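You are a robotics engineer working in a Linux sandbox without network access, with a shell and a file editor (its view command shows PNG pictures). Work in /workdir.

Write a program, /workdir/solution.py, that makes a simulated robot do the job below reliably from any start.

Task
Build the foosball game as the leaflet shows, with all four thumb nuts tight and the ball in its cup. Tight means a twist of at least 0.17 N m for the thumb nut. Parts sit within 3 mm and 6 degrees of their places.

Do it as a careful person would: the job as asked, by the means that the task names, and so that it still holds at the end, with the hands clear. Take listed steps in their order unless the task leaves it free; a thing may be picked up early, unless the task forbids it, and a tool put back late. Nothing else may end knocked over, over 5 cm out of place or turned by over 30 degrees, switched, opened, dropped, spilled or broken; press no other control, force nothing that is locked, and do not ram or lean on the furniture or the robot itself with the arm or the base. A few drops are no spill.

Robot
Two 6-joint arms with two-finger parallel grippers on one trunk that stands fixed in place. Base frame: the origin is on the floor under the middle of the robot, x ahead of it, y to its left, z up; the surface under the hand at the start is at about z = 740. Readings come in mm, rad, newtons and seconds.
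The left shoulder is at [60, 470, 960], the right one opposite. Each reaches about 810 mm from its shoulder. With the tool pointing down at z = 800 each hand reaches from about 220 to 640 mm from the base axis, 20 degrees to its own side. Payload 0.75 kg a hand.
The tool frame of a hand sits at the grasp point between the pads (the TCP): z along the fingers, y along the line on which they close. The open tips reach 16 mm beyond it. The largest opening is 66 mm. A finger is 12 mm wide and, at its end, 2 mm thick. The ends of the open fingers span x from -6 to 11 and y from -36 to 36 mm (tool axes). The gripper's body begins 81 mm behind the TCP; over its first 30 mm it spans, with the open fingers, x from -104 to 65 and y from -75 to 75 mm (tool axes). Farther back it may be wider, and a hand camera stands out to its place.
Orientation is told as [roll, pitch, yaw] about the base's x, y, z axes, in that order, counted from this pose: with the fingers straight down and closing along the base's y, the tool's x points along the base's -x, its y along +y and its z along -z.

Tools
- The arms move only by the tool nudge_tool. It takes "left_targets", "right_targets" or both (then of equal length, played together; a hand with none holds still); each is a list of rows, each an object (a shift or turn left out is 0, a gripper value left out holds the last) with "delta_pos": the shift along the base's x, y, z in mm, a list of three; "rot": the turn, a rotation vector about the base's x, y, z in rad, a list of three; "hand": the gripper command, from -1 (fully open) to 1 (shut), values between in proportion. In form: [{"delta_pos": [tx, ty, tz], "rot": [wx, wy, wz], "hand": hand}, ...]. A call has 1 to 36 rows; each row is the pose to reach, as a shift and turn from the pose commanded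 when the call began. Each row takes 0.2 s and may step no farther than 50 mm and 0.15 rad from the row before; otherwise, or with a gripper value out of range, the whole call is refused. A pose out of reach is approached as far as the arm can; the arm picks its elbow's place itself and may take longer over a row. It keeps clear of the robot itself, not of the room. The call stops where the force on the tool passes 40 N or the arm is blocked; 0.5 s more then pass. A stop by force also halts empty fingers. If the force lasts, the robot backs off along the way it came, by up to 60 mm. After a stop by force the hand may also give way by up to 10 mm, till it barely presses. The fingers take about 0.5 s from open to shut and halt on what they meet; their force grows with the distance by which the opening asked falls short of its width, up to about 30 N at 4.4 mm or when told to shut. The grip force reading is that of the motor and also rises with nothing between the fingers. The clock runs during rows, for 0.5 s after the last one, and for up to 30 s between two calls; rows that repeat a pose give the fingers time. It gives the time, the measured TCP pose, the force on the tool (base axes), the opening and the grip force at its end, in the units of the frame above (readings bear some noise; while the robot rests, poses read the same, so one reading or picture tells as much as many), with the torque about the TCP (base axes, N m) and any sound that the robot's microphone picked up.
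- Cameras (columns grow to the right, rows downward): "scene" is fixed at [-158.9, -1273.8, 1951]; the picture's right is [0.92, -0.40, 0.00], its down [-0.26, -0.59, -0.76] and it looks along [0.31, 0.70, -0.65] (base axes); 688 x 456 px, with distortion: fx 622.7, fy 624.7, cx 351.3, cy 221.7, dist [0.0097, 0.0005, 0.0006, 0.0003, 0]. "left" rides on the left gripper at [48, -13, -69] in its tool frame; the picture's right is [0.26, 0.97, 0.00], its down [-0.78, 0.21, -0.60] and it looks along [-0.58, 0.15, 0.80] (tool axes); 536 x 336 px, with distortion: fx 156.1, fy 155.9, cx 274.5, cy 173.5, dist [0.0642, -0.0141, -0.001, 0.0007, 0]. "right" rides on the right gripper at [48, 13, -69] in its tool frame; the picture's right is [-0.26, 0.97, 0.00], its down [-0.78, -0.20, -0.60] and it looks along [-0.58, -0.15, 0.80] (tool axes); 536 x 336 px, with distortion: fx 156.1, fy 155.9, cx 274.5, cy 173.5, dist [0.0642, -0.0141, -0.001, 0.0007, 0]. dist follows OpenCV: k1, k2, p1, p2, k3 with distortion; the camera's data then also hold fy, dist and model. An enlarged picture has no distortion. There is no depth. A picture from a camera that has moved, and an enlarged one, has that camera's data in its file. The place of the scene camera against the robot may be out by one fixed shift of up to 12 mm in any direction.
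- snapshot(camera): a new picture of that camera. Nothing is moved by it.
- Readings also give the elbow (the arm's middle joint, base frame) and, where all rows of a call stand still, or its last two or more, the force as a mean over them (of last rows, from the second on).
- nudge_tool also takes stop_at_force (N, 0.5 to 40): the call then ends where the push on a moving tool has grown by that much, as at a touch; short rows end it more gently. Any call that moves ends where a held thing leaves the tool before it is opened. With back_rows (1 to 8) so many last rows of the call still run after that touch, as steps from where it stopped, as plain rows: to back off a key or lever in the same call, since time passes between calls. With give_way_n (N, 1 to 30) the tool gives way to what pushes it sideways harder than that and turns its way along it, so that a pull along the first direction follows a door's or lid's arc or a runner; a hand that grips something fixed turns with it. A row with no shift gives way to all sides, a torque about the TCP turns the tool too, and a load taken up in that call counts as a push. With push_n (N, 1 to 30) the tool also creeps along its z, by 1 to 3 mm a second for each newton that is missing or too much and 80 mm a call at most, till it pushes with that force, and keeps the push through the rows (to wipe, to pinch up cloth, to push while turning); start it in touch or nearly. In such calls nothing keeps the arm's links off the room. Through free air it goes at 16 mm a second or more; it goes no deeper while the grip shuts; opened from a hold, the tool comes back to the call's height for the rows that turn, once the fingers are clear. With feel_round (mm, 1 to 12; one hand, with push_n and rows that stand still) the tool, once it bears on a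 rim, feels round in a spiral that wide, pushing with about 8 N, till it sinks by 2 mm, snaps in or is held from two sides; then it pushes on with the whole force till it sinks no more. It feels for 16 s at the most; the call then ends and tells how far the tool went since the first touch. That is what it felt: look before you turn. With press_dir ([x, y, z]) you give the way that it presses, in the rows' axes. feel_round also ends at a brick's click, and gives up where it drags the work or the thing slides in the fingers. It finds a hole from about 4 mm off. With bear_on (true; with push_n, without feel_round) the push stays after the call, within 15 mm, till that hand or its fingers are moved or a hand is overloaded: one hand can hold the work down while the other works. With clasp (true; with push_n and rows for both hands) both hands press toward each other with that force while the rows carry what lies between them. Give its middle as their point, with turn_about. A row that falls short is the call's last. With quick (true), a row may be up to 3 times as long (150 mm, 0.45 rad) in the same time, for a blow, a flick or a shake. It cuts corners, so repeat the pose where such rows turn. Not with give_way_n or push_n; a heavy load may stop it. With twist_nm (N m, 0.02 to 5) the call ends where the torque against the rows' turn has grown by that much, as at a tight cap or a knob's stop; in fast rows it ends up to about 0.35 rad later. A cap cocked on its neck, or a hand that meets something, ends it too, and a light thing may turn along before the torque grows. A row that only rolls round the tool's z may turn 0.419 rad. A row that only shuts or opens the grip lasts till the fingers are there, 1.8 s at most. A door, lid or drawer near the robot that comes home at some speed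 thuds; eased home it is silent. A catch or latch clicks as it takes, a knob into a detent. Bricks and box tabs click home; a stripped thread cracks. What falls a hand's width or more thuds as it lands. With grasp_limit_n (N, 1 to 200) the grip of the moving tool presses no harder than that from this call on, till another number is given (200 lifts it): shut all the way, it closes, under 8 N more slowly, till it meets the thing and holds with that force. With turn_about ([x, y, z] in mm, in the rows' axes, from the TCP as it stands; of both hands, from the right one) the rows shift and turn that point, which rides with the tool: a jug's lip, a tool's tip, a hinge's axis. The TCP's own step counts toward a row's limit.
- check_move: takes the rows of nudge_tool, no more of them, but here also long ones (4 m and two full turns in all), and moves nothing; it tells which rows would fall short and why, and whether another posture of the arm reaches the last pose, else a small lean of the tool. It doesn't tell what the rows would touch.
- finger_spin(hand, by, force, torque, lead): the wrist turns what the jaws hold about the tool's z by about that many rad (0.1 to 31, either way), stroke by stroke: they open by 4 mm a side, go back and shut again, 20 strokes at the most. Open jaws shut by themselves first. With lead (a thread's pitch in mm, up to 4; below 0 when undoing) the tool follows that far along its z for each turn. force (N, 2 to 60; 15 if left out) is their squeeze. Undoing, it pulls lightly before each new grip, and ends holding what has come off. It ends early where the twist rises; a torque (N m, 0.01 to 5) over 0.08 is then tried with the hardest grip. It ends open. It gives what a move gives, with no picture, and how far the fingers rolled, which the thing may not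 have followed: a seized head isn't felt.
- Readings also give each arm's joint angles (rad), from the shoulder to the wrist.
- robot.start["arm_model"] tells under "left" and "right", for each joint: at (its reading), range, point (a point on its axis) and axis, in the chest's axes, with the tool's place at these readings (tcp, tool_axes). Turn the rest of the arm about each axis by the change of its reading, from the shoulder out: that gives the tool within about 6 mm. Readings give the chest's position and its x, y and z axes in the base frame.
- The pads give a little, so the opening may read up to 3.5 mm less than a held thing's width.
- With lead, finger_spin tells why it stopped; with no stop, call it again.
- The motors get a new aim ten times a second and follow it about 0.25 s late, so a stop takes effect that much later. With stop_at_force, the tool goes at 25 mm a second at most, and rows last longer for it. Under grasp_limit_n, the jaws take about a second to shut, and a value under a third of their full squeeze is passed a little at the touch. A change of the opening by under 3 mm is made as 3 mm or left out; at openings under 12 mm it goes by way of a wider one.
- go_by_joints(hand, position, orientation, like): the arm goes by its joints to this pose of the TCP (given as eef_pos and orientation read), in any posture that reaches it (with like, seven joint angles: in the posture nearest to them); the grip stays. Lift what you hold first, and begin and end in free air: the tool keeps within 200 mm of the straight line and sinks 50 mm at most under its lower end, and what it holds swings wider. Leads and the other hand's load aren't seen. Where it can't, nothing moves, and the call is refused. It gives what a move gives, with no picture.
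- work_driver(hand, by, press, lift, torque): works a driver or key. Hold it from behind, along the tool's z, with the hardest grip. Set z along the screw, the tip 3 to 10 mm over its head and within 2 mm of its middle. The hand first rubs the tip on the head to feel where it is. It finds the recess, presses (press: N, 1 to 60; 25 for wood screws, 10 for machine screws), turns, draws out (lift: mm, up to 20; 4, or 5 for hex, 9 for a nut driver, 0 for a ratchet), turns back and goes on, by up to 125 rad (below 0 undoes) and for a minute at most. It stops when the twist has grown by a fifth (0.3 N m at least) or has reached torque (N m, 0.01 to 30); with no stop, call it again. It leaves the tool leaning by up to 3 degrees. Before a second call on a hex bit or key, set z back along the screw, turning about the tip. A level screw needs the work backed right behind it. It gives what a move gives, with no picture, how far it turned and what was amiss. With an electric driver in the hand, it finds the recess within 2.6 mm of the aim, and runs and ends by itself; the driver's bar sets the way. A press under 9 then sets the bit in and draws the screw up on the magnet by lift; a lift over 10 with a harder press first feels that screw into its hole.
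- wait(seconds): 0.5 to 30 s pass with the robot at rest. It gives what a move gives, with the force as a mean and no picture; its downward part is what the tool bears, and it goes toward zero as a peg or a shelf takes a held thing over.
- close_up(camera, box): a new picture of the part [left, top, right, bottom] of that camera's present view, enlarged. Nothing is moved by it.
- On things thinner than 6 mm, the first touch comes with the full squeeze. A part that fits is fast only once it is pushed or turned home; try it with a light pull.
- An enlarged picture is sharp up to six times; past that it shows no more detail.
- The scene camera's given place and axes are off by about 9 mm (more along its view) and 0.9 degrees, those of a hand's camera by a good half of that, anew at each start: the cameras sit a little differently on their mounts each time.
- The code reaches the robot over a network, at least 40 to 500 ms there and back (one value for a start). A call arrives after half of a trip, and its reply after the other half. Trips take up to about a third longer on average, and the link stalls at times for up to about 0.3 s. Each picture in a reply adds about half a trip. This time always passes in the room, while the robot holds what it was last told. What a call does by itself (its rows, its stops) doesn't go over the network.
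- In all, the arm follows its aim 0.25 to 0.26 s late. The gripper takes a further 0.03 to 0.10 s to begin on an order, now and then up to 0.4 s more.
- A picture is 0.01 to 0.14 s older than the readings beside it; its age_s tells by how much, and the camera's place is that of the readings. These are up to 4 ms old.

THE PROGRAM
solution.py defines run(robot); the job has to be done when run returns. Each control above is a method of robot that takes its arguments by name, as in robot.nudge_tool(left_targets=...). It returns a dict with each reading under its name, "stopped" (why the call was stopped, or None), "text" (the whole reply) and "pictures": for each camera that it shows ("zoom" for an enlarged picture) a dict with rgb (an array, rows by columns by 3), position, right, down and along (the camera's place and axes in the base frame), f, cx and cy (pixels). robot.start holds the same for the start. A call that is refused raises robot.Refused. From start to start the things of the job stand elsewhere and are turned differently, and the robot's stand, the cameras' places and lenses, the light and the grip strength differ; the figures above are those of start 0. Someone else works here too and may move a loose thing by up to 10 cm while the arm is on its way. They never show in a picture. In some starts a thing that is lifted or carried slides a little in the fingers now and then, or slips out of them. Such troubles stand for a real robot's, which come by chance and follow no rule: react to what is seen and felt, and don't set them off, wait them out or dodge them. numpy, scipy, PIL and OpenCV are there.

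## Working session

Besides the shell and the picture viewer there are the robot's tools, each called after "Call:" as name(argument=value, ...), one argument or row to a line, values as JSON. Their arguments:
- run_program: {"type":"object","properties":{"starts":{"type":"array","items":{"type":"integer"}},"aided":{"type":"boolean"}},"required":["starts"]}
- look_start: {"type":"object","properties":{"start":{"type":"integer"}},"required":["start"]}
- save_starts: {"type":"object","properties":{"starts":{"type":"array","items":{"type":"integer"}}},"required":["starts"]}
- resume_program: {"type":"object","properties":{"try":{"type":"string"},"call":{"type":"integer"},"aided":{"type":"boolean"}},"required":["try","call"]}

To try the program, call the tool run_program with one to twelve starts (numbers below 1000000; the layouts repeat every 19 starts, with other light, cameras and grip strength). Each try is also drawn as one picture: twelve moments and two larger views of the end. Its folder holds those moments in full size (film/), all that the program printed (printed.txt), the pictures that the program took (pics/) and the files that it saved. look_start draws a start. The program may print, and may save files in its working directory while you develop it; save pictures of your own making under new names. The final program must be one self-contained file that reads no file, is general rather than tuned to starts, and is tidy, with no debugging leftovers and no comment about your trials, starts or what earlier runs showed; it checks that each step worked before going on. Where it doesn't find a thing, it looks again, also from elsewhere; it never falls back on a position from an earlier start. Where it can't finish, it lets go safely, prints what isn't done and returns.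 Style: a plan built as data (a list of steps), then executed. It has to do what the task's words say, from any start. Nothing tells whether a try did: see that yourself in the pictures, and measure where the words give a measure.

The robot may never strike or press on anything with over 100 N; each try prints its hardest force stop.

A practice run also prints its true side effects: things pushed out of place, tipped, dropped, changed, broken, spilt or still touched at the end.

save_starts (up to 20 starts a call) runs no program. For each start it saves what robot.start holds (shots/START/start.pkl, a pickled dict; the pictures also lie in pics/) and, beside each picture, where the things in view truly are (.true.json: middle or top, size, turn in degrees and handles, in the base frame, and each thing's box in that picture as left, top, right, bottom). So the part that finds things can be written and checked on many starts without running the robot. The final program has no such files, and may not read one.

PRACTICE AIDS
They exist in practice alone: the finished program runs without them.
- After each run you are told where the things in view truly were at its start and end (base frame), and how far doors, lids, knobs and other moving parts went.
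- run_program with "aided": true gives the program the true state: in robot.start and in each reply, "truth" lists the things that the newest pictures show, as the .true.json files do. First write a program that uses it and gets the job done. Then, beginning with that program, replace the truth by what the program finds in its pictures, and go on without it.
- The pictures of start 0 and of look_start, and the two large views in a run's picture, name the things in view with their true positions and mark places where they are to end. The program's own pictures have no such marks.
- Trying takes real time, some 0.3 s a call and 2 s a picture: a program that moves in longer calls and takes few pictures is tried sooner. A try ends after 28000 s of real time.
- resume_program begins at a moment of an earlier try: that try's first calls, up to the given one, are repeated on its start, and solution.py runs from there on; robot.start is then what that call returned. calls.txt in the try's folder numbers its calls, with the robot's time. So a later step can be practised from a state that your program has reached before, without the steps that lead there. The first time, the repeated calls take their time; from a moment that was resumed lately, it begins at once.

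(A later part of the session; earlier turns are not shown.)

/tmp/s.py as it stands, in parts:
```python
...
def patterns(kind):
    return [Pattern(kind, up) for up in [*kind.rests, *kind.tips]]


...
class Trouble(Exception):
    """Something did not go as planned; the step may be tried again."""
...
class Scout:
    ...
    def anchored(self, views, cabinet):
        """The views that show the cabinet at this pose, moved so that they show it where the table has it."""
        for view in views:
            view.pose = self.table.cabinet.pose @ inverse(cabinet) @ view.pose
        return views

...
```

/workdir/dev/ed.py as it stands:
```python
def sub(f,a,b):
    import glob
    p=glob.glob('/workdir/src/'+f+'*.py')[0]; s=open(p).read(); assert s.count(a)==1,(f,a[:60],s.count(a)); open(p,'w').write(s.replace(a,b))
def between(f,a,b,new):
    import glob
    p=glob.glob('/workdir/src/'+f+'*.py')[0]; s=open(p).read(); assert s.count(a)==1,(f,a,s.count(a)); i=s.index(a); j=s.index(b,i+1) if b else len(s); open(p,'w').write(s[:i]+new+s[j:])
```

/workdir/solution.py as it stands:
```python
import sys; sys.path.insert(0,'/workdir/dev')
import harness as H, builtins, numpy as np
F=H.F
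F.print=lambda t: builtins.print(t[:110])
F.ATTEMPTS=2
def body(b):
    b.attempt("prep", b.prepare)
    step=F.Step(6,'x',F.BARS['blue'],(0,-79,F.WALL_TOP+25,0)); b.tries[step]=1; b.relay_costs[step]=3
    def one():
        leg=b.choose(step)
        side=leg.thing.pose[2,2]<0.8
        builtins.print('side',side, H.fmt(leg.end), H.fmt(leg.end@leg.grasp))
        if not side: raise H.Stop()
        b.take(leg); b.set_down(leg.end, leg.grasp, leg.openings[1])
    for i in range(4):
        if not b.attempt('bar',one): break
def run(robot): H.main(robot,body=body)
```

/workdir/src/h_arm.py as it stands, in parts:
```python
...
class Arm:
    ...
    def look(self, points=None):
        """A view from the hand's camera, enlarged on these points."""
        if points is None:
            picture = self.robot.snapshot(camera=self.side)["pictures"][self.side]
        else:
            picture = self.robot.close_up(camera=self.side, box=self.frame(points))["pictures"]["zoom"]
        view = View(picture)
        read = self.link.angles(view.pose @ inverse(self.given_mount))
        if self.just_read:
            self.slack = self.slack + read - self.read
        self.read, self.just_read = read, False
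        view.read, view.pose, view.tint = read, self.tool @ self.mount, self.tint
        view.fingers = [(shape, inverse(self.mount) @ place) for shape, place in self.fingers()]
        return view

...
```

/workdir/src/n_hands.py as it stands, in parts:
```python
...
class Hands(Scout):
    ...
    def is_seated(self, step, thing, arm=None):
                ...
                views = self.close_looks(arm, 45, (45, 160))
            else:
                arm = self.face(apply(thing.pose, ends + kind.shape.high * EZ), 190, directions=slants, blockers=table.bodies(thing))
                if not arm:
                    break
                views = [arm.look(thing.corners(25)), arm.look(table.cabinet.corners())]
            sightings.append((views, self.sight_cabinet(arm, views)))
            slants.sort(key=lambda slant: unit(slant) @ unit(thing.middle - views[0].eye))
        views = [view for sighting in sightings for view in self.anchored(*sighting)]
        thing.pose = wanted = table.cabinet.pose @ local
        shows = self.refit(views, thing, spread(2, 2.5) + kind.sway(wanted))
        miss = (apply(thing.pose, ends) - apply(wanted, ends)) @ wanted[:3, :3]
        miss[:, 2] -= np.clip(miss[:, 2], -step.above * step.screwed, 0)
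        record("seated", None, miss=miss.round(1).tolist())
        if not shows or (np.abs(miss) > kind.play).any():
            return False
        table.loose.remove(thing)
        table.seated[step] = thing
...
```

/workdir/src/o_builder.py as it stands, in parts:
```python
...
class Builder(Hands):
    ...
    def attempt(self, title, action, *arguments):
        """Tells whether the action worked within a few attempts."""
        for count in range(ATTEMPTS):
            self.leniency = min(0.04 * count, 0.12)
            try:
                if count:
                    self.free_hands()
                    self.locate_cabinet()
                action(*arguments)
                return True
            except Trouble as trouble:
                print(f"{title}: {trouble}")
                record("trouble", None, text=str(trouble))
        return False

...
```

```bash
cd /workdir; cat src/f_finding.py
```

```text
# ---------------------------------------------------------------- finding things by their colours

BLACK, WHITE, SHADE_PRICE = MATERIAL["black"], MATERIAL["white"], 0.6
TINTED = [MATERIAL[name] for name in ("table", "wood", "red", "blue", "brass", "yellow")]


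class Colours:
    """How much each pixel of a view looks like each material, from 0 to 1; most are also known in shade."""

    def __init__(self, view, masks=()):
        self.view = view
        weights = np.float32([1, 1, 0.7]) / 0.09
        image = (view.image - view.tint).astype(np.float32) * weights
        gaps, dim = ((looks ** 2).sum(1) - 2 * image @ looks.T for looks in (LOOKS * weights, SHADED * weights))
        gaps[..., TINTED] = np.minimum(gaps[..., TINTED], dim[..., TINTED] + 1.5)
        gaps[..., BLACK] = np.minimum(gaps[..., BLACK], np.minimum(dim[..., BLACK], gaps[..., MATERIAL["hole"]]))
        gaps[..., WHITE] = np.min([gaps[..., WHITE], gaps[..., MATERIAL["net"]] + SHADE_PRICE, dim[..., WHITE] + 1.5], axis=0)
        self.maps = np.exp((gaps.min(-1, keepdims=True) - gaps) / 2).astype(np.float16)
        columns, rows = np.arange(2, view.size[0], 4), np.arange(2, view.size[1], 4)
        rays = view.rays(grid(columns, rows))
        covered = (cast(view.blockers() + list(masks), view.eye, rays)[3] >= 0) | (rays[:, 2] > -0.45)
        covered = cv2.dilate(covered.reshape(len(columns), -1).T.astype(np.uint8), np.ones((3, 3)))
        self.free = np.pad(cv2.resize(covered, tuple(view.size), interpolation=cv2.INTER_NEAREST)[1:-1, 1:-1] == 0, 1)
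        self.maps *= self.free[..., None]
        self.depths = np.full(self.free.shape, np.inf, np.float32)

    def index(self, pixels):
        x, y = (np.clip(pixels[..., k] + 0.5, 0, self.view.size[k] - 1).astype(np.int32) for k in (0, 1))
        return y * int(self.view.size[0]) + x

    def at(self, pixels, materials):
        """The likeness at these pixels, and whether they are in sight."""
        index = self.index(pixels)
        return self.maps.take(index * len(COLOURS) + materials), self.free.take(index)

    def hidden(self, points):
        """Whether points lie behind a claimed body."""
        return np.linalg.norm(points - self.view.eye, axis=-1) > self.depths.take(self.index(self.view.project(points)[0])) + 25

    def patch(self, shape, place, most):
        """A grid of pixels over a body, as columns and rows."""
        pixels = self.view.project(apply(place, block(shape.low - 4, shape.high + 4)))[0]
        low, high = np.clip(pixels.min(0), 0, self.view.size), np.clip(pixels.max(0), 0, self.view.size)
        stride = int(math.sqrt(np.prod(high - low) / most)) + 1
        return [np.arange(int(a), int(b), stride) for a, b in zip(low, high)], stride

    def claim(self, shape, place):
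        """Takes away the colours that this body explains, and notes how far off it is."""
        (xs, ys), stride = self.patch(shape, place, 20000)
        if not len(xs) * len(ys):
            return
        distance, shown, _, owner = cast([(shape, place)], self.view.eye, self.view.rays(grid(xs, ys)))
        window = self.depths[ys[0]:ys[-1] + 1, xs[0]:xs[-1] + 1]
        np.minimum(window, cv2.resize(distance.reshape(len(xs), -1).T, window.shape[::-1], interpolation=cv2.INTER_NEAREST), window)
        for material in np.unique(shown[owner == 0]):
            mask = np.zeros(self.free.shape, np.uint8)
            x, y = grid(xs, ys)[(owner == 0) & (shown == material)].astype(int).T
            mask[y, x] = 1
            self.maps[cv2.dilate(mask, np.ones((stride + 3, stride + 3))) > 0, material] = 0

    def seeds(self, kind):
        """Pixels in patches of a kind's key colour that aren't far too wide for it."""
        core = cv2.erode((self.maps[..., kind.key] > 0.7).astype(np.uint8), np.ones((2, 2)))[::2, ::2]
        width = 1.2 * np.median(kind.shape.high - kind.shape.low) * self.view.f / (self.view.eye[2] - TABLE)
        wide = cv2.morphologyEx(core, cv2.MORPH_OPEN, np.ones((int(width) + 3,) * 2))
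        return 2.0 * np.argwhere(core > cv2.dilate(wide, np.ones((5, 5))))[:, ::-1]


class Pattern:
    """Points on top of a resting thing with their colours, and a ring round it that lacks its key colour."""

    def __init__(self, kind, up):
        self.rest = kind.resting(up)
        corners = apply(self.rest, kind.shape.corners)[:, :2]
        self.step = float(np.clip(np.ptp(corners, axis=0).min() / 4.5, 4, 12))
        cell = self.step / 4
        xs, ys = (np.arange(low - 3 * self.step, high + 3 * self.step, cell) for low, high in zip(corners.min(0), corners.max(0)))
        height, material = from_above(kind.shape, self.rest, grid(xs, ys))
        points, solid = np.c_[grid(xs, ys), height], np.isfinite(height)

        def depth(mask):
            return distance_transform_edt(mask.reshape(len(xs), -1)).ravel() * cell

        groups = []
        for shown in np.unique(material[solid]):
            inside = depth(solid & (material == shown))
            if inside.max() >= 2.4 and (shown not in UNSURE or shown == np.bincount(material[solid]).argmax() == MATERIAL["net"]):
                count = int(np.clip(math.sqrt((inside > 0).sum()) * cell / 2, 5, 30))
                groups.append((scattered(points[inside >= min(inside.max(), self.step) * 0.55], count), shown, 1))
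            if shown == kind.key:
                self.anchor = points[np.argmax(np.minimum(inside, 2 * self.step) - 0.02 * np.linalg.norm(points, axis=1).clip(0, 400))]
        gap = depth(~solid)
        ring = scattered(points[(gap > 0.9 * self.step) & (gap < 1.4 * self.step), :2], 28)
        nearest = np.linalg.norm(ring[:, None] - points[solid, :2], axis=2).argmin(1)
        groups.append((np.c_[ring, points[solid, 2][nearest]], kind.key, -1))
        order = np.argsort(np.hstack([np.linspace(0, 1, len(group[0])) for group in groups]), kind="stable")
        self.points = (np.vstack([group[0] for group in groups]) - self.anchor)[order]
        self.materials, self.signs = (np.hstack([np.full(len(g[0]), g[k]) for g in groups])[order] for k in (1, 2))
        self.reach = np.linalg.norm(self.points[:, :2], axis=1).max()
        same = len(kind.twins) if up[2] ** 2 > 0.99 and (len(kind.twins) > 2 or norm(self.anchor[:2]) < self.step) else 1
        most = 40 * DEG if kind.square else math.pi / same
        self.yaws = np.arange(-most, most, np.clip(1.2 * self.step / self.reach, 1.5 * DEG, 30 * DEG))

    def scores(self, colours, anchors, yaws, most=None):
        x, y, z = self.points[:most].T
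        cos, sin = np.cos(yaws)[:, None], np.sin(yaws)[:, None]
        points = anchors[:, None] + np.stack([cos * x - sin * y, sin * x + cos * y, z + 0 * cos], -1)
        likeness, seen = totals = np.zeros((2,) + points.shape[:2], np.float32)
        for c in colours:
            near = c.view.may_show(anchors, 0.4 * self.reach) & ~(c.hidden(anchors) & (self.reach < 60))
            totals[:, near] += c.at(c.view.project(points[near])[0], self.materials[:most])
        mean, inside = (likeness + 0.04) / (seen + 0.1), self.signs[:most] > 0
        return mean[:, inside].mean(1) - 0.6 * mean[:, ~inside].mean(1)

    def guesses(self, colours, seeds, level, odds):
        """The best scores with their poses, for a thing that rests at this level."""
        anchors = np.vstack([c.view.on_level(pixels, level + self.anchor[2]) for c, pixels in zip(colours, seeds)])
        anchors = anchors[odds(anchors - EZ * self.anchor[2]) > 0]
        anchors = anchors[np.unique(np.rint(anchors[:, :2] / self.step), axis=0, return_index=True)[1]]
        anchors, yaws = np.repeat(anchors, len(self.yaws), 0), np.tile(self.yaws, len(anchors))
        for most, keep in ((10, 4000), (24, 600), (None, 200)):
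            scores = np.hstack([self.scores(colours, anchors[k:k + 20000], yaws[k:k + 20000], most)
                                for k in range(0, len(yaws) + 1, 20000)])
            best = np.argsort(-scores)[:keep]
            scores, anchors, yaws = scores[best], anchors[best], yaws[best]
        return [(score, flat_pose(*anchor, yaw) @ shifted(self.rest, -self.anchor))
                for score, anchor, yaw in zip(scores, anchors, yaws)]


LOW_LEVELS, ALL_LEVELS = (0, 14, 28), (0, 14, 28, 55, 85)
UNSURE = [MATERIAL[name] for name in ("steel", "net", "hole", "bore", "brass", "skin")]


def scattered(points, count):
    """Some of the points, each as far as can be from those before it."""
    chosen, gaps = [0], np.full(len(points), np.inf)
    while len(chosen) < min(count, len(points)):
        gaps = np.minimum(gaps, np.linalg.norm(points - points[chosen[-1]], axis=1))
        chosen.append(gaps.argmax())
    return points[chosen]


@functools.lru_cache(maxsize=None)
def patterns(kind):
    return [Pattern(kind, up) for up in [*kind.rests, *kind.tips]]


def likeness(colours, kind, place, others):
    """How well the colours in and round a thing's outline agree with this pose, up to 1.

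    Every patch of the thing counts alike, however small it shows.
    """
    values, cells, spill = [np.zeros(0)], [np.zeros((0, 3))], 0.0
    for c in colours:
        (xs, ys), stride = c.patch(kind.shape, place, 6000)
        if min(len(xs), len(ys)) < 3:
            continue
        rays = c.view.rays(grid(xs, ys))
        distance, shown, _, owner = cast([(kind.shape, place)] + list(others), c.view.eye, rays)
        value, seen = c.at(grid(xs, ys), np.where(owner == 0, shown, kind.key))
        inside = seen & (owner == 0) & ~np.isin(shown, UNSURE)
        beside = distance_transform_edt((owner != 0).reshape(len(xs), -1)).ravel()
        beside = seen & (beside * stride > 1.5) & (beside < 5) & ((owner < 0) | (shown != kind.key))
        spill += value[beside].sum(dtype=float)
        points = apply(inverse(place), c.view.eye + rays[inside] * distance[inside, None])
        values.append(value[inside])
        cells.append(np.c_[np.rint(points[:, :2] / (kind.shape.reach / 4)), shown[inside] == kind.key])
    values, cell = np.hstack(values), np.unique(np.vstack(cells), axis=0, return_inverse=True)[1].ravel()
    counts = np.bincount(cell)
    weights = np.minimum(counts, 25)
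    return float(np.bincount(cell, values) / counts @ weights / (weights.sum() + 5) * len(values) / (len(values) + spill + 1))


def loose_doubt(kind, place, angle, shift, eye):
    """The doubt about a thing's pose: an angle in degrees, a shift in mm, and twice that toward the eye."""
    middle, halves = apply(place, kind.shape.middle), (kind.shape.high - kind.shape.low) / 2
    angles = np.minimum(angle, 2.5 * shift / np.sqrt(halves @ halves - halves ** 2) / DEG)
    return (spread(angles, shift, place, middle - place[:3, 3])
            + spread(0, (0, 0, 2 * shift), axes=swing(EZ, unit(eye - middle))) + kind.sway(place))


def in_sight(colours, kind, place):
    """The share of a thing that at least one of the views shows."""
    points = apply(place @ inverse(patterns(kind)[0].rest), patterns(kind)[0].points + patterns(kind)[0].anchor)
    return np.any([c.at(c.view.project(points)[0], 0)[1] for c in colours], axis=0).mean()


def uncovered(views, kind, place, known):
    """From 1 down to 0 as the known bodies would hide most of a thing from each of the views."""
    points = apply(place, kind.skin[::len(kind.skin) // 60 + 1])
    shares = [(cast(known, view.eye, unit(points - view.eye))[0] > np.linalg.norm(points - view.eye, axis=1) - 8).mean() for view in views]
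    return min(1.0, max(shares) / 0.6)


def supported(kind, place, known, eye):
    """From 1 down to 0 as a thing at this pose would hang in the air or be sunk in the ground."""
    relief, points = Relief(known), apply(place, kind.skin)
    afloat = min(relief.gap(points, 8), points[:, 2].min() - TABLE - 20)
    sunk = -relief.gap(points, -16)
    return float(np.clip(1.5 - (max(afloat, sunk) - 0.03 * norm(eye - place[:3, 3])) / 10, 0, 1))


def judge(kind, colours, place, doubt, known):
    """Fits a thing to the views: how sure it is that it is there, and its pose."""
    views = [c.view for c in colours]
    found = fit(views, kind.shape, place, doubt, known)
    quality = math.sqrt(found.share * likeness(colours, kind, found.pose, known))
    if known and not kind.square:
        quality *= uncovered(views, kind, found.pose, known)
    return quality * (supported(kind, found.pose, known, views[0].eye) if known else 1.0), found.pose


def within(centre, radius):
    """The odds for a thing that is somewhere within a radius of a point."""
    return lambda points: np.linalg.norm(points[..., :2] - centre[:2], axis=-1) < radius


def find(kind, colours, known, odds, levels=LOW_LEVELS):
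    """The best-looking thing of this kind that isn't among the known bodies: its quality and pose.

    `odds` tells for some points how believable it is, from 0 to 1, that the thing rests there.
    """
    seeds = [c.seeds(kind) for c in colours]
    guesses = [(score - 0.03 * (pattern is not patterns(kind)[0]), place) for pattern in patterns(kind)[:len(kind.rests) if levels is LOW_LEVELS else None]
               for level in ((0,) if kind.square else levels) for score, place in pattern.guesses(colours, seeds, TABLE + level, odds)]
    guesses.sort(key=lambda guess: -guess[0])
    tried, best, small = [], (0.0, None), kind.shape.reach < 60
    for score, place in guesses:
        enough = 4 if kind.large else 10 if best[0] > 0.75 else 45
        if len(tried) >= enough or score < max(0.3, guesses[0][0] - 0.3 - 0.2 * (best[0] < 0.6)):
            break
        middle = apply(place, kind.shape.middle)
        there = [p for p in tried if norm(middle - apply(p, kind.shape.middle)) < 20]
        if len(there) > 3 or any(p[2, :3] @ place[2, :3] > 0.8 and (len(kind.twins) > 1 and p[2, 2] > 0.9 or p[:3, 0] @ place[:3, 0] > 0.7)
                                 for p in there):
            continue
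        tried.append(place)
        best_placed = sorted(colours, key=lambda c: norm(c.view.eye - middle) + 1e3 * (small * c.hidden(middle) - in_sight([c], kind, place)))[:3]
        eye = best_placed[0].view.eye
        doubt = (spread((0.4, 0.4, 3), (12, 20, 2), place) if kind.square
                 else loose_doubt(kind, place, 8, 0.7 * patterns(kind)[0].step, eye))
        quality, place = judge(kind, best_placed, place, doubt, known)
        if len(colours) > 1 and quality > 0.4 and in_sight(best_placed[:1], kind, place) > 0.8:
            quality = max(quality, judge(kind, best_placed[:1], place, loose_doubt(kind, place, 2, 2, eye), known)[0])
        quality *= min(1.0, in_sight(colours, kind, place) / (0.4 if kind.square else 0.8))
        quality *= max(odds(apply(place, kind.shape.middle)), 0.65)
        if quality > best[0]:
            best = quality, place
    return best


def find_all(kinds, colours, known, odds, nooks):
    """One thing for each kind of the list, as far as they show; the surest takes its pixels first.

    The last views may be of `nooks`: each of these is also searched alone, and then a doubtful match will do.
    """
    def best(kind):
        groups = [colours] + [[c] for c in colours[len(colours) - nooks:]]
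        finds = [find(kind, group, known, odds(kind), ALL_LEVELS if nooks else LOW_LEVELS) for group in groups]
        return max(finds, key=lambda offer: offer[0])

    kinds, known, things, offers = list(kinds), list(known), [], {}
    while kinds:
        offers = {kind: offers.get(kind) or best(kind) for kind in set(kinds)}
        good = [kind for kind in offers if offers[kind][0] >= (0.5 if nooks else kind.sure)]
        if not good:
            break
        kind = max(good, key=lambda k: offers[k][0])
        things.append(Thing(kind, offers[kind][1]))
        record("found", None, kind=kind, quality=offers[kind][0], pose=offers[kind][1])
        kinds.remove(kind)
        known.append(things[-1].body)
        for c in colours:
            c.claim(*known[-1])
        offers = {other: offer for other, offer in offers.items() if other.key != kind.key}
    return things
```

```bash
cd /workdir; python3 - <<'E'
exec(open('/workdir/dev/ed.py').read())
sub('n','''        views = [view for sighting in sightings for view in self.anchored(*sighting)]
''','''        if not sightings:
            raise Trouble(f"no camera can be turned on the {kind.name}")
        views = [view for sighting in sightings for view in self.anchored(*sighting)]
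''')
sub('o','''        """Tells whether the action worked within a few attempts."""''','''        """Tells whether the action worked within a few attempts; a fit that has no solution is a setback like any other."""''')
sub('o','''            except Trouble as trouble:
                print(f"{title}''','''            except (Trouble, ValueError) as trouble:
                print(f"{title}''')
sub('h','''        if points is None:
            picture = self.robot.snapshot''','''        if points is None:
            picture = self.robot.snapshot''')
sub('f','''    guesses = [(score - 0.03 * (pattern is not patterns(kind)[0]), place) for pattern in patterns(kind)[:len(kind.rests) if levels is LOW_LEVELS else None]
               for level in ((0,) if kind.square else levels) for score, place in pattern.guesses(colours, seeds, TABLE + level, odds)]
''','''    rests = patterns(kind)[:len(kind.rests) if levels is LOW_LEVELS else None]
    guesses = [(score - 0.03 * (pattern is not rests[0]), place) for pattern in rests for level in ((0,) if kind.square else levels)
               for score, place in pattern.guesses(colours, seeds, TABLE + level, odds)]
''')
E
python3 dev/build.py; awk 'length>140' solution.py | cut -c1-60; python3 -c "
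import solution; print(len(solution.PLAN))"; rm -rf /tmp/src_060; cp -r src /tmp/src_060; cp solution.py /tmp/sol_060.py; grep -n "print(" solution.py
```

```text
3095 lines, longest 146
        best_placed = sorted(colours, key=lambda c: norm(c.v
        kept = np.array(loyal + [k for k in order[np.unique(
15
1894:def footprint(kind, rest):
1915:    support, room = (carried(frames, points) for points in footprint(kind, rest))
1922:    perches = [perch for perch in perches if abs(relief.gap(apply(perch[0], footprint(kind, 0)[0]))) < 1.5 and not rest]
3062:                print(f"{title}: {trouble}")
3077:                print(f"not done: centring the {step.title}")
3094:        print(f"not done: {step.title}")
```

Call:
run_program(
  starts=[76,77,78,79,80,81,82,83,84,85,86,87],
)

```text
start 76: the program ran to its end; ended at 2275 s after 1492 calls; force stops 0; side effects: none; picture: runs/060_start76/film.png
truly, at the start (base frame, mm): foosball cabinet middle [446.0, -6.0, 791.0], turned -179.0 degrees; red keeper rod middle [369.0, 383.0, 787.0], turned -90.0 degrees; blue forward rod middle [403.0, 444.0, 771.0], turned -79.0 degrees; red forward rod middle [369.0, 278.0, 787.0], turned -90.0 degrees; blue keeper rod middle [415.0, 225.0, 787.0], turned 90.0 degrees; side rail middle [468.0, -196.0, 746.0], turned 1.0 degrees; goal middle [378.0, -340.0, 773.0], turned -90.0 degrees; red score bar middle [442.0, -373.0, 760.0], turned 0.0 degrees; side rail middle [400.0, -287.0, 762.0], turned 0.0 degrees; goal middle [378.0, -406.0, 773.0], turned -90.0 degrees; blue score bar middle [488.0, -373.0, 760.0], turned 0.0 degrees; yellow ball middle [535.0, -370.0, 758.0], turned -90.0 degrees; thumb nut middle [308.0, -450.0, 750.0], turned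 -9.0 degrees; thumb nut middle [272.0, -398.0, 756.0], turned -90.0 degrees; thumb nut middle [317.0, -342.0, 756.0], turned -90.0 degrees; thumb nut middle [543.0, -448.0, 751.0], turned 123.0 degrees
truly, at the end (base frame, mm): foosball cabinet middle [384.0, -116.0, 791.0], turned 180.0 degrees; red keeper rod middle [491.0, -106.0, 803.0], turned 180.0 degrees; blue forward rod middle [420.0, -152.0, 803.0], turned 0.0 degrees; red forward rod middle [351.0, -106.0, 803.0], turned 179.0 degrees; blue keeper rod middle [280.0, -152.0, 803.0], turned 0.0 degrees; side rail middle [384.0, -207.0, 828.0], turned 0.0 degrees; goal middle [232.0, -128.0, 789.0], turned 180.0 degrees; red score bar middle [525.0, -129.0, 834.0], turned 180.0 degrees; side rail middle [385.0, -51.0, 828.0], turned -1.0 degrees; goal middle [536.0, -130.0, 789.0], turned 0.0 degrees; blue score bar middle [243.0, -128.0, 834.0], turned 0.0 degrees; yellow ball middle [386.0, -32.0, 807.0], turned -83.0 degrees; thumb nut middle [454.0, -51.0, 842.0], turned 103.0 degrees; thumb nut middle [453.0, -209.0, 842.0], turned -130.0 degrees; thumb nut middle [314.0, -50.0, 842.0], turned -78.0 degrees; thumb nut middle [313.0, -208.0, 842.0], turned -3.0 degrees

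start 77: the program ran to its end; ended at 2371 s after 1599 calls; force stops 0; side effects: none; picture: runs/060_start77/film.png
truly, at the start (base frame, mm): foosball cabinet middle [466.0, 2.0, 791.0], turned -16.0 degrees; red keeper rod middle [447.0, 439.0, 787.0], turned -92.0 degrees; blue forward rod middle [492.0, 384.0, 787.0], turned 88.0 degrees; red forward rod middle [444.0, 334.0, 787.0], turned -92.0 degrees; blue keeper rod middle [489.0, 279.0, 787.0], turned 88.0 degrees; side rail middle [490.0, -183.0, 762.0], turned -4.0 degrees; goal middle [428.0, -290.0, 773.0], turned -90.0 degrees; red score bar middle [492.0, -323.0, 760.0], turned 0.0 degrees; side rail middle [450.0, -237.0, 762.0], turned 0.0 degrees; goal middle [428.0, -356.0, 773.0], turned -90.0 degrees; blue score bar middle [538.0, -323.0, 760.0], turned 0.0 degrees; yellow ball middle [568.0, -306.0, 757.0], turned 86.0 degrees; thumb nut middle [322.0, -371.0, 756.0], turned 109.0 degrees; thumb nut middle [592.0, -385.0, 756.0], turned 148.0 degrees; thumb nut middle [263.0, -248.0, 751.0], turned 100.0 degrees; thumb nut middle [416.0, -404.0, 748.0], turned 68.0 degrees
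truly, at the end (base frame, mm): foosball cabinet middle [401.0, 16.0, 791.0], turned -49.0 degrees; red keeper rod middle [323.0, 90.0, 803.0], turned -49.0 degrees; blue forward rod middle [402.0, 68.0, 803.0], turned 131.0 degrees; red forward rod middle [415.0, -15.0, 803.0], turned -49.0 degrees; blue keeper rod middle [496.0, -37.0, 803.0], turned 131.0 degrees; side rail middle [470.0, 78.0, 828.0], turned 131.0 degrees; goal middle [510.0, -89.0, 789.0], turned -49.0 degrees; red score bar middle [317.0, 131.0, 834.0], turned 131.0 degrees; side rail middle [351.0, -26.0, 828.0], turned -49.0 degrees; goal middle [311.0, 140.0, 789.0], turned 131.0 degrees; blue score bar middle [504.0, -80.0, 834.0], turned -49.0 degrees; yellow ball middle [337.0, -40.0, 807.0], turned 129.0 degrees; thumb nut middle [516.0, 25.0, 842.0], turned -6.0 degrees; thumb nut middle [398.0, -79.0, 842.0], turned -20.0 degrees; thumb nut middle [424.0, 130.0, 842.0], turned -120.0 degrees; thumb nut middle [305.0, 26.0, 842.0], turned 84.0 degrees

start 78: the program ran to its end; ended at 2747 s after 1664 calls; force stops 0; side effects: none; picture: runs/060_start78/film.png
truly, at the start (base frame, mm): foosball cabinet middle [456.0, 30.0, 791.0], turned 175.0 degrees; red keeper rod middle [356.0, 433.0, 787.0], turned -79.0 degrees; blue forward rod middle [411.0, 390.0, 787.0], turned 101.0 degrees; red forward rod middle [376.0, 330.0, 787.0], turned -79.0 degrees; blue keeper rod middle [431.0, 287.0, 787.0], turned 101.0 degrees; side rail middle [408.0, -173.0, 762.0], turned -6.0 degrees; goal middle [376.0, -267.0, 773.0], turned -96.0 degrees; red score bar middle [435.0, -307.0, 760.0], turned -6.0 degrees; side rail middle [403.0, -217.0, 762.0], turned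 -6.0 degrees; goal middle [368.0, -333.0, 773.0], turned -96.0 degrees; blue score bar middle [481.0, -312.0, 760.0], turned -6.0 degrees; yellow ball middle [528.0, -315.0, 758.0], turned -97.0 degrees; thumb nut middle [270.0, -257.0, 756.0], turned -96.0 degrees; thumb nut middle [260.0, -327.0, 756.0], turned 5.0 degrees; thumb nut middle [277.0, -390.0, 748.0], turned 0.0 degrees; thumb nut middle [308.0, -318.0, 756.0], turned -96.0 degrees
truly, at the end (base frame, mm): foosball cabinet middle [330.0, 57.0, 791.0], turned -99.0 degrees; red keeper rod middle [337.0, 164.0, 803.0], turned -99.0 degrees; blue forward rod middle [371.0, 84.0, 803.0], turned 81.0 degrees; red forward rod middle [315.0, 26.0, 803.0], turned -99.0 degrees; blue keeper rod middle [351.0, -51.0, 803.0], turned 81.0 degrees; side rail middle [265.0, 67.0, 828.0], turned -99.0 degrees; goal middle [320.0, -95.0, 789.0], turned -99.0 degrees; red score bar middle [365.0, 194.0, 834.0], turned 81.0 degrees; side rail middle [421.0, 42.0, 828.0], turned -99.0 degrees; goal middle [366.0, 205.0, 789.0], turned 81.0 degrees; blue score bar middle [322.0, -84.0, 834.0], turned -99.0 degrees; yellow ball middle [246.0, 68.0, 807.0], turned 157.0 degrees; thumb nut middle [411.0, -26.0, 842.0], turned 28.0 degrees; thumb nut middle [255.0, -3.0, 842.0], turned -12.0 degrees; thumb nut middle [276.0, 136.0, 842.0], turned 168.0 degrees; thumb nut middle [432.0, 112.0, 842.0], turned 133.0 degrees
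nut at the blue end, plain side: the thumb nut is not in its seat

start 79: the program ran to its end; ended at 2258 s after 1346 calls; force stops 0; side effects: none; picture: runs/060_start79/film.png
truly, at the start (base frame, mm): foosball cabinet middle [470.0, -64.0, 791.0], turned 7.0 degrees; red keeper rod middle [404.0, 370.0, 787.0], turned -72.0 degrees; blue forward rod middle [464.0, 334.0, 787.0], turned 108.0 degrees; red forward rod middle [436.0, 270.0, 787.0], turned -72.0 degrees; blue keeper rod middle [496.0, 234.0, 787.0], turned 108.0 degrees; side rail middle [450.0, -243.0, 762.0], turned 0.0 degrees; goal middle [302.0, -342.0, 773.0], turned -11.0 degrees; red score bar middle [492.0, -373.0, 760.0], turned 0.0 degrees; side rail middle [450.0, -287.0, 762.0], turned 0.0 degrees; goal middle [423.0, -465.0, 768.0], turned 71.0 degrees; blue score bar middle [547.0, -424.0, 760.0], turned 174.0 degrees; yellow ball middle [585.0, -370.0, 758.0], turned -90.0 degrees; thumb nut middle [316.0, -454.0, 748.0], turned 141.0 degrees; thumb nut middle [452.0, -345.0, 756.0], turned 71.0 degrees; thumb nut middle [384.0, -370.0, 756.0], turned 3.0 degrees; thumb nut middle [411.0, -331.0, 756.0], turned 180.0 degrees
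truly, at the end (base frame, mm): foosball cabinet middle [351.0, -47.0, 791.0], turned -82.0 degrees; red keeper rod middle [329.0, 54.0, 803.0], turned -82.0 degrees; blue forward rod middle [382.0, -6.0, 803.0], turned 98.0 degrees; red forward rod middle [346.0, -85.0, 803.0], turned -83.0 degrees; blue keeper rod middle [401.0, -148.0, 803.0], turned 98.0 degrees; side rail middle [442.0, -36.0, 828.0], turned 97.0 degrees; goal middle [345.0, 104.0, 789.0], turned 97.0 degrees; red score bar middle [345.0, 94.0, 834.0], turned -82.0 degrees; side rail middle [287.0, -56.0, 828.0], turned -82.0 degrees; goal middle [384.0, -196.0, 789.0], turned -82.0 degrees; blue score bar middle [382.0, -185.0, 834.0], turned 98.0 degrees; yellow ball middle [268.0, -60.0, 807.0], turned 44.0 degrees; thumb nut middle [452.0, -105.0, 842.0], turned 132.0 degrees; thumb nut middle [433.0, 34.0, 842.0], turned -45.0 degrees; thumb nut middle [295.0, -125.0, 842.0], turned 85.0 degrees; thumb nut middle [277.0, 13.0, 842.0], turned -160.0 degrees

start 80: the program ran to its end; ended at 2489 s after 1536 calls; force stops 0; side effects: none; picture: runs/060_start80/film.png
truly, at the start (base frame, mm): foosball cabinet middle [482.0, -52.0, 791.0], turned 170.0 degrees; red keeper rod middle [418.0, 365.0, 787.0], turned -89.0 degrees; blue forward rod middle [396.0, 435.0, 771.0], turned -94.0 degrees; red forward rod middle [419.0, 260.0, 787.0], turned -89.0 degrees; blue keeper rod middle [466.0, 207.0, 787.0], turned 91.0 degrees; side rail middle [450.0, -243.0, 762.0], turned 0.0 degrees; goal middle [428.0, -340.0, 773.0], turned -90.0 degrees; red score bar middle [570.0, -451.0, 759.0], turned 1.0 degrees; side rail middle [450.0, -287.0, 762.0], turned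 0.0 degrees; goal middle [428.0, -406.0, 773.0], turned -90.0 degrees; blue score bar middle [538.0, -373.0, 760.0], turned 0.0 degrees; yellow ball middle [495.0, -363.0, 757.0], turned -124.0 degrees; thumb nut middle [322.0, -342.0, 756.0], turned -90.0 degrees; thumb nut middle [322.0, -398.0, 756.0], turned -90.0 degrees; thumb nut middle [367.0, -342.0, 756.0], turned -90.0 degrees; thumb nut middle [307.0, -453.0, 748.0], turned -43.0 degrees
truly, at the end (base frame, mm): foosball cabinet middle [361.0, -52.0, 791.0], turned 92.0 degrees; red keeper rod middle [377.0, -158.0, 803.0], turned 92.0 degrees; blue forward rod middle [328.0, -87.0, 803.0], turned -88.0 degrees; red forward rod middle [371.0, -15.0, 803.0], turned 92.0 degrees; blue keeper rod middle [320.0, 50.0, 803.0], turned -88.0 degrees; side rail middle [269.0, -55.0, 828.0], turned 92.0 degrees; goal middle [342.0, 99.0, 789.0], turned 92.0 degrees; red score bar middle [354.0, -193.0, 834.0], turned -88.0 degrees; side rail middle [427.0, -49.0, 828.0], turned 92.0 degrees; goal middle [355.0, -204.0, 789.0], turned -88.0 degrees; blue score bar middle [342.0, 88.0, 834.0], turned -88.0 degrees; yellow ball middle [447.0, -48.0, 807.0], turned -19.0 degrees; thumb nut middle [430.0, -119.0, 842.0], turned 152.0 degrees; thumb nut middle [424.0, 21.0, 842.0], turned 160.0 degrees; thumb nut middle [272.0, -126.0, 842.0], turned -26.0 degrees; thumb nut middle [266.0, 14.0, 842.0], turned -47.0 degrees
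blue forward rod: the left arm was stopped: stopped in row 5 (left hand): the held thing left the tool; the commanded pose is now the measured one

start 81: the program ran to its end; ended at 2640 s after 1780 calls; force stops 0; side effects: none; picture: runs/060_start81/film.png
truly, at the start (base frame, mm): foosball cabinet middle [546.0, 20.0, 791.0], turned -178.0 degrees; red keeper rod middle [514.0, 475.0, 787.0], turned -99.0 degrees; blue forward rod middle [552.0, 415.0, 787.0], turned 81.0 degrees; red forward rod middle [499.0, 371.0, 787.0], turned -99.0 degrees; blue keeper rod middle [536.0, 312.0, 787.0], turned 81.0 degrees; side rail middle [500.0, -133.0, 762.0], turned -1.0 degrees; goal middle [475.0, -229.0, 773.0], turned -91.0 degrees; red score bar middle [538.0, -264.0, 760.0], turned -1.0 degrees; side rail middle [499.0, -177.0, 762.0], turned -1.0 degrees; goal middle [473.0, -295.0, 773.0], turned -91.0 degrees; blue score bar middle [584.0, -265.0, 760.0], turned -1.0 degrees; yellow ball middle [631.0, -263.0, 758.0], turned -91.0 degrees; thumb nut middle [369.0, -229.0, 756.0], turned -91.0 degrees; thumb nut middle [357.0, -351.0, 748.0], turned 48.0 degrees; thumb nut middle [414.0, -345.0, 751.0], turned -7.0 degrees; thumb nut middle [416.0, -252.0, 756.0], turned -54.0 degrees
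truly, at the end (base frame, mm): foosball cabinet middle [403.0, 79.0, 791.0], turned -83.0 degrees; red keeper rod middle [381.0, 183.0, 803.0], turned -83.0 degrees; blue forward rod middle [436.0, 116.0, 803.0], turned 97.0 degrees; red forward rod middle [398.0, 41.0, 803.0], turned -82.0 degrees; blue keeper rod middle [453.0, -20.0, 803.0], turned 98.0 degrees; side rail middle [338.0, 71.0, 828.0], turned 98.0 degrees; goal middle [436.0, -70.0, 789.0], turned -83.0 degrees; red score bar middle [399.0, 220.0, 834.0], turned 97.0 degrees; side rail middle [495.0, 91.0, 828.0], turned 98.0 degrees; goal middle [396.0, 231.0, 789.0], turned 97.0 degrees; blue score bar middle [435.0, -60.0, 834.0], turned 98.0 degrees; yellow ball middle [318.0, 68.0, 807.0], turned -151.0 degrees; thumb nut middle [504.0, 21.0, 842.0], turned -117.0 degrees; thumb nut middle [347.0, 1.0, 842.0], turned 82.0 degrees; thumb nut middle [486.0, 160.0, 842.0], turned -41.0 degrees; thumb nut middle [329.0, 140.0, 842.0], turned 46.0 degrees
rail on the cup's side: no hand can bring a rail to its seat

start 82: the program ran to its end; ended at 2398 s after 1747 calls; force stops 0; side effects: none; picture: runs/060_start82/film.png
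truly, at the start (base frame, mm): foosball cabinet middle [439.0, 52.0, 791.0], turned 8.0 degrees; red keeper rod middle [366.0, 433.0, 787.0], turned -96.0 degrees; blue forward rod middle [407.0, 375.0, 787.0], turned 84.0 degrees; red forward rod middle [356.0, 328.0, 787.0], turned -96.0 degrees; blue keeper rod middle [397.0, 271.0, 787.0], turned 84.0 degrees; side rail middle [424.0, -192.0, 762.0], turned 179.0 degrees; goal middle [378.0, -290.0, 773.0], turned -90.0 degrees; red score bar middle [442.0, -323.0, 760.0], turned 0.0 degrees; side rail middle [400.0, -237.0, 762.0], turned 0.0 degrees; goal middle [391.0, -410.0, 770.0], turned 165.0 degrees; blue score bar middle [526.0, -351.0, 760.0], turned 78.0 degrees; yellow ball middle [531.0, -404.0, 749.0], turned -42.0 degrees; thumb nut middle [296.0, -284.0, 756.0], turned 31.0 degrees; thumb nut middle [272.0, -348.0, 756.0], turned -90.0 degrees; thumb nut middle [360.0, -336.0, 756.0], turned -50.0 degrees; thumb nut middle [331.0, -388.0, 756.0], turned 48.0 degrees
truly, at the end (base frame, mm): foosball cabinet middle [382.0, -52.0, 791.0], turned -8.0 degrees; red keeper rod middle [279.0, -47.0, 803.0], turned -8.0 degrees; blue forward rod middle [354.0, -10.0, 803.0], turned 172.0 degrees; red forward rod middle [413.0, -67.0, 803.0], turned -8.0 degrees; blue keeper rod middle [489.0, -31.0, 803.0], turned 172.0 degrees; side rail middle [395.0, 39.0, 828.0], turned -8.0 degrees; goal middle [234.0, -17.0, 789.0], turned 172.0 degrees; red score bar middle [244.0, -19.0, 834.0], turned 172.0 degrees; side rail middle [373.0, -118.0, 828.0], turned -8.0 degrees; goal middle [534.0, -59.0, 789.0], turned -8.0 degrees; blue score bar middle [524.0, -58.0, 834.0], turned -8.0 degrees;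 yellow ball middle [369.0, -135.0, 807.0], turned 122.0 degrees; thumb nut middle [303.0, -107.0, 842.0], turned 151.0 degrees; thumb nut middle [325.0, 49.0, 842.0], turned 151.0 degrees; thumb nut middle [442.0, -127.0, 842.0], turned 47.0 degrees; thumb nut middle [464.0, 30.0, 842.0], turned -60.0 degrees
rail on the plain side: no hand can bring a rail to its seat

start 83: the program ran to its end; ended at 2117 s after 1475 calls; force stops 0; side effects: none; picture: runs/060_start83/film.png
truly, at the start (base frame, mm): foosball cabinet middle [420.0, -17.0, 791.0], turned -90.0 degrees; red keeper rod middle [370.0, 399.0, 787.0], turned -93.0 degrees; blue forward rod middle [413.0, 343.0, 787.0], turned 87.0 degrees; red forward rod middle [364.0, 294.0, 787.0], turned -93.0 degrees; blue keeper rod middle [407.0, 238.0, 787.0], turned 87.0 degrees; side rail middle [400.0, -243.0, 762.0], turned 0.0 degrees; goal middle [378.0, -340.0, 773.0], turned -90.0 degrees; red score bar middle [442.0, -373.0, 760.0], turned 0.0 degrees; side rail middle [422.0, -275.0, 762.0], turned 0.0 degrees; goal middle [378.0, -406.0, 773.0], turned -90.0 degrees; blue score bar middle [488.0, -373.0, 760.0], turned 0.0 degrees; yellow ball middle [535.0, -370.0, 758.0], turned -90.0 degrees; thumb nut middle [272.0, -342.0, 756.0], turned -90.0 degrees; thumb nut middle [273.0, -454.0, 748.0], turned 12.0 degrees; thumb nut middle [533.0, -438.0, 756.0], turned 117.0 degrees; thumb nut middle [312.0, -362.0, 756.0], turned 71.0 degrees
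truly, at the end (base frame, mm): foosball cabinet middle [388.0, -65.0, 791.0], turned -24.0 degrees; red keeper rod middle [288.0, -29.0, 803.0], turned -24.0 degrees; blue forward rod middle [372.0, -18.0, 803.0], turned 156.0 degrees; red forward rod middle [417.0, -89.0, 803.0], turned -24.0 degrees; blue keeper rod middle [500.0, -76.0, 803.0], turned 156.0 degrees; side rail middle [425.0, 19.0, 828.0], turned 156.0 degrees; goal middle [255.0, 9.0, 789.0], turned 156.0 degrees; red score bar middle [265.0, 6.0, 834.0], turned -24.0 degrees; side rail middle [361.0, -124.0, 828.0], turned 156.0 degrees; goal middle [532.0, -115.0, 789.0], turned -24.0 degrees; blue score bar middle [522.0, -110.0, 834.0], turned -24.0 degrees; yellow ball middle [355.0, -143.0, 807.0], turned -6.0 degrees; thumb nut middle [490.0, -9.0, 842.0], turned 91.0 degrees; thumb nut middle [362.0, 48.0, 842.0], turned -164.0 degrees; thumb nut middle [297.0, -96.0, 842.0], turned 16.0 degrees; thumb nut middle [425.0, -153.0, 842.0], turned -44.0 degrees

start 84: the program ran to its end; ended at 2206 s after 1451 calls; force stops 0; side effects: none; picture: runs/060_start84/film.png
truly, at the start (base frame, mm): foosball cabinet middle [446.0, -68.0, 791.0], turned -95.0 degrees; red keeper rod middle [375.0, 348.0, 787.0], turned -92.0 degrees; blue forward rod middle [420.0, 293.0, 787.0], turned 88.0 degrees; red forward rod middle [372.0, 243.0, 787.0], turned -92.0 degrees; blue keeper rod middle [417.0, 188.0, 787.0], turned 88.0 degrees; side rail middle [400.0, -293.0, 762.0], turned 0.0 degrees; goal middle [378.0, -390.0, 773.0], turned -90.0 degrees; red score bar middle [442.0, -423.0, 760.0], turned 0.0 degrees; side rail middle [400.0, -337.0, 762.0], turned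 0.0 degrees; goal middle [391.0, -482.0, 773.0], turned 134.0 degrees; blue score bar middle [489.0, -478.0, 760.0], turned -173.0 degrees; yellow ball middle [535.0, -420.0, 758.0], turned -90.0 degrees; thumb nut middle [260.0, -408.0, 756.0], turned -68.0 degrees; thumb nut middle [264.0, -503.0, 748.0], turned -154.0 degrees; thumb nut middle [313.0, -500.0, 750.0], turned -74.0 degrees; thumb nut middle [317.0, -418.0, 756.0], turned -33.0 degrees
truly, at the end (base frame, mm): foosball cabinet middle [367.0, -78.0, 791.0], turned -67.0 degrees; red keeper rod middle [318.0, 14.0, 803.0], turned -67.0 degrees; blue forward rod middle [388.0, -30.0, 803.0], turned 113.0 degrees; red forward rod middle [372.0, -112.0, 803.0], turned -68.0 degrees; blue keeper rod middle [442.0, -163.0, 803.0], turned 113.0 degrees; side rail middle [453.0, -41.0, 828.0], turned -68.0 degrees; goal middle [439.0, -213.0, 789.0], turned -67.0 degrees; red score bar middle [325.0, 58.0, 834.0], turned 113.0 degrees; side rail middle [308.0, -102.0, 828.0], turned 113.0 degrees; goal middle [321.0, 68.0, 789.0], turned 112.0 degrees; blue score bar middle [434.0, -202.0, 834.0], turned 113.0 degrees; yellow ball middle [289.0, -111.0, 807.0], turned 72.0 degrees; thumb nut middle [334.0, -167.0, 842.0], turned 159.0 degrees; thumb nut middle [426.0, 23.0, 842.0], turned 167.0 degrees; thumb nut middle [480.0, -106.0, 842.0], turned 118.0 degrees; thumb nut middle [280.0, -38.0, 842.0], turned 170.0 degrees
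blue keeper rod: the blue keeper rod can't be seated as it is held

start 85: the program ran to its end; ended at 1570 s after 582 calls; force stops 0; side effects: mg goal1 on the floor; picture: runs/060_start85/film.png
truly, at the start (base frame, mm): foosball cabinet middle [601.0, -65.0, 791.0], turned 174.0 degrees; red keeper rod middle [532.0, 398.0, 787.0], turned -87.0 degrees; blue forward rod middle [581.0, 347.0, 787.0], turned 93.0 degrees; red forward rod middle [537.0, 293.0, 787.0], turned -87.0 degrees; blue keeper rod middle [586.0, 242.0, 787.0], turned 93.0 degrees; side rail middle [490.0, -242.0, 761.0], turned -4.0 degrees; goal middle [528.0, -340.0, 773.0], turned -90.0 degrees; red score bar middle [592.0, -373.0, 760.0], turned 0.0 degrees; side rail middle [550.0, -287.0, 762.0], turned 0.0 degrees; goal middle [525.0, -396.0, 773.0], turned -176.0 degrees; blue score bar middle [667.0, -390.0, 760.0], turned -89.0 degrees; yellow ball middle [687.0, -451.0, 749.0], turned 151.0 degrees; thumb nut middle [425.0, -367.0, 756.0], turned -168.0 degrees; thumb nut middle [453.0, -458.0, 751.0], turned -175.0 degrees; thumb nut middle [504.0, -454.0, 748.0], turned -113.0 degrees; thumb nut middle [467.0, -398.0, 756.0], turned -90.0 degrees
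truly, at the end (base frame, mm): foosball cabinet middle [374.0, 75.0, 781.0], turned 152.0 degrees; red keeper rod middle [532.0, 398.0, 787.0], turned -87.0 degrees; blue forward rod middle [581.0, 347.0, 787.0], turned 93.0 degrees; red forward rod middle [537.0, 293.0, 787.0], turned -87.0 degrees; blue keeper rod middle [586.0, 242.0, 787.0], turned 93.0 degrees; side rail middle [490.0, -242.0, 761.0], turned -4.0 degrees; goal middle [528.0, -340.0, 773.0], turned -90.0 degrees; red score bar middle [592.0, -373.0, 760.0], turned 0.0 degrees; side rail middle [550.0, -287.0, 762.0], turned 0.0 degrees; goal middle [342.0, -194.0, 16.0], turned -41.0 degrees; blue score bar middle [667.0, -390.0, 760.0], turned -89.0 degrees; yellow ball middle [687.0, -451.0, 749.0], turned 151.0 degrees; thumb nut middle [425.0, -367.0, 756.0], turned -168.0 degrees; thumb nut middle [453.0, -458.0, 751.0], turned -175.0 degrees; thumb nut middle [504.0, -454.0, 748.0], turned -113.0 degrees; thumb nut middle [467.0, -398.0, 756.0], turned -90.0 degrees
goal at the blue end: the fingers did not get the pin
goal at the blue end: the fingers did not get the pin
goal at the blue end: the fingers did not get the pin
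goal at the blue end: the cabinet is not where it was
goal at the blue end: the fingers did not get the pin
goal at the blue end: the cabinet is not where it was
goal at the blue end: the fingers did not get the pin
goal at the blue end: the fingers did not get the pin
goal at the blue end: the cabinet is not where it was
goal at the blue end: the fingers did not get the pin
goal at the blue end: the goal is not where it was
goal at the blue end: the cabinet is not where it was
not done: goal at the red end
not done: goal at the blue end
not done: red keeper rod
not done: red forward rod
not done: blue keeper rod
not done: blue forward rod
not done: rail on the cup's side
not done: rail on the plain side
not done: nut at the red end, cup's side
not done: nut at the blue end, cup's side
not done: nut at the red end, plain side
not done: nut at the blue end, plain side
not done: red score bar
not done: blue score bar
not done: ball in its cup

start 86: the program ran to its end; ended at 2268 s after 1513 calls; force stops 0; side effects: none; picture: runs/060_start86/film.png
truly, at the start (base frame, mm): foosball cabinet middle [534.0, -66.0, 791.0], turned -88.0 degrees; red keeper rod middle [476.0, 334.0, 787.0], turned -94.0 degrees; blue forward rod middle [518.0, 278.0, 787.0], turned 86.0 degrees; red forward rod middle [468.0, 229.0, 787.0], turned -94.0 degrees; blue keeper rod middle [511.0, 173.0, 787.0], turned 86.0 degrees; side rail middle [500.0, -293.0, 762.0], turned 0.0 degrees; goal middle [469.0, -397.0, 773.0], turned 164.0 degrees; red score bar middle [478.0, -502.0, 752.0], turned 89.0 degrees; side rail middle [500.0, -337.0, 762.0], turned 0.0 degrees; goal middle [478.0, -456.0, 773.0], turned -90.0 degrees; blue score bar middle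 [562.0, -408.0, 760.0], turned -96.0 degrees; yellow ball middle [554.0, -457.0, 757.0], turned 31.0 degrees; thumb nut middle [373.0, -486.0, 756.0], turned 178.0 degrees; thumb nut middle [384.0, -383.0, 756.0], turned 100.0 degrees; thumb nut middle [630.0, -507.0, 751.0], turned -10.0 degrees; thumb nut middle [417.0, -448.0, 756.0], turned -90.0 degrees
truly, at the end (base frame, mm): foosball cabinet middle [365.0, -31.0, 791.0], turned -90.0 degrees; red keeper rod middle [355.0, 72.0, 803.0], turned -90.0 degrees; blue forward rod middle [402.0, 5.0, 803.0], turned 90.0 degrees; red forward rod middle [356.0, -68.0, 803.0], turned -90.0 degrees; blue keeper rod middle [402.0, -138.0, 803.0], turned 90.0 degrees; side rail middle [458.0, -30.0, 828.0], turned -89.0 degrees; goal middle [378.0, 120.0, 789.0], turned 90.0 degrees; red score bar middle [378.0, 109.0, 834.0], turned -90.0 degrees; side rail middle [300.0, -31.0, 828.0], turned 90.0 degrees; goal middle [379.0, -183.0, 789.0], turned -90.0 degrees; blue score bar middle [379.0, -173.0, 834.0], turned -90.0 degrees; yellow ball middle [282.0, -32.0, 807.0], turned 170.0 degrees; thumb nut middle [458.0, -101.0, 842.0], turned -9.0 degrees; thumb nut middle [299.0, 38.0, 842.0], turned -79.0 degrees; thumb nut middle [457.0, 39.0, 842.0], turned -141.0 degrees; thumb nut middle [300.0, -102.0, 842.0], turned -89.0 degrees
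red forward rod: the left arm was stopped: stopped in row 5 (left hand): the held thing left the tool; the commanded pose is now the measured one
blue forward rod: the blue forward rod does not sit in the fingers as it should
blue forward rod: the left arm was stopped: stopped in row 1 (left hand): the held thing left the tool; the commanded pose is now the measured one
rail on the cup's side: the rail can't be seated as it is held

start 87: the program ran to its end; ended at 2889 s after 1828 calls; force stops 0; side effects: none; picture: runs/060_start87/film.png
truly, at the start (base frame, mm): foosball cabinet middle [451.0, 25.0, 791.0], turned -177.0 degrees; red keeper rod middle [367.0, 474.0, 787.0], turned -82.0 degrees; blue forward rod middle [419.0, 428.0, 787.0], turned 98.0 degrees; red forward rod middle [380.0, 370.0, 787.0], turned -82.0 degrees; blue keeper rod middle [433.0, 324.0, 787.0], turned 98.0 degrees; side rail middle [367.0, -127.0, 762.0], turned 6.0 degrees; goal middle [379.0, -230.0, 773.0], turned -88.0 degrees; red score bar middle [444.0, -261.0, 760.0], turned 2.0 degrees; side rail middle [399.0, -176.0, 762.0], turned 2.0 degrees; goal middle [381.0, -296.0, 773.0], turned -88.0 degrees; blue score bar middle [494.0, -252.0, 760.0], turned -178.0 degrees; yellow ball middle [316.0, -222.0, 757.0], turned -134.0 degrees; thumb nut middle [273.0, -236.0, 756.0], turned -88.0 degrees; thumb nut middle [275.0, -292.0, 756.0], turned -88.0 degrees; thumb nut middle [322.0, -277.0, 756.0], turned 159.0 degrees; thumb nut middle [369.0, -350.0, 748.0], turned 17.0 degrees
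truly, at the end (base frame, mm): foosball cabinet middle [393.0, 17.0, 791.0], turned -7.0 degrees; red keeper rod middle [286.0, 20.0, 803.0], turned -7.0 degrees; blue forward rod middle [365.0, 57.0, 803.0], turned 173.0 degrees; red forward rod middle [429.0, 3.0, 803.0], turned -7.0 degrees; blue keeper rod middle [500.0, 41.0, 803.0], turned 173.0 degrees; side rail middle [385.0, -47.0, 828.0], turned -7.0 degrees; goal middle [245.0, 49.0, 789.0], turned 173.0 degrees; red score bar middle [255.0, 48.0, 834.0], turned 173.0 degrees; side rail middle [405.0, 108.0, 828.0], turned -7.0 degrees; goal middle [546.0, 11.0, 789.0], turned -7.0 degrees; blue score bar middle [535.0, 13.0, 834.0], turned 173.0 degrees; yellow ball middle [381.0, -67.0, 807.0], turned 84.0 degrees; thumb nut middle [316.0, -39.0, 842.0], turned -110.0 degrees; thumb nut middle [455.0, -57.0, 842.0], turned 110.0 degrees; thumb nut middle [474.0, 100.0, 842.0], turned -153.0 degrees; rod board middle [399.0, 401.0, 769.0], turned -82.0 degrees
blue forward rod: the left arm was stopped: stopped in row 4 (left hand): the held thing left the tool; the commanded pose is now the measured one
```

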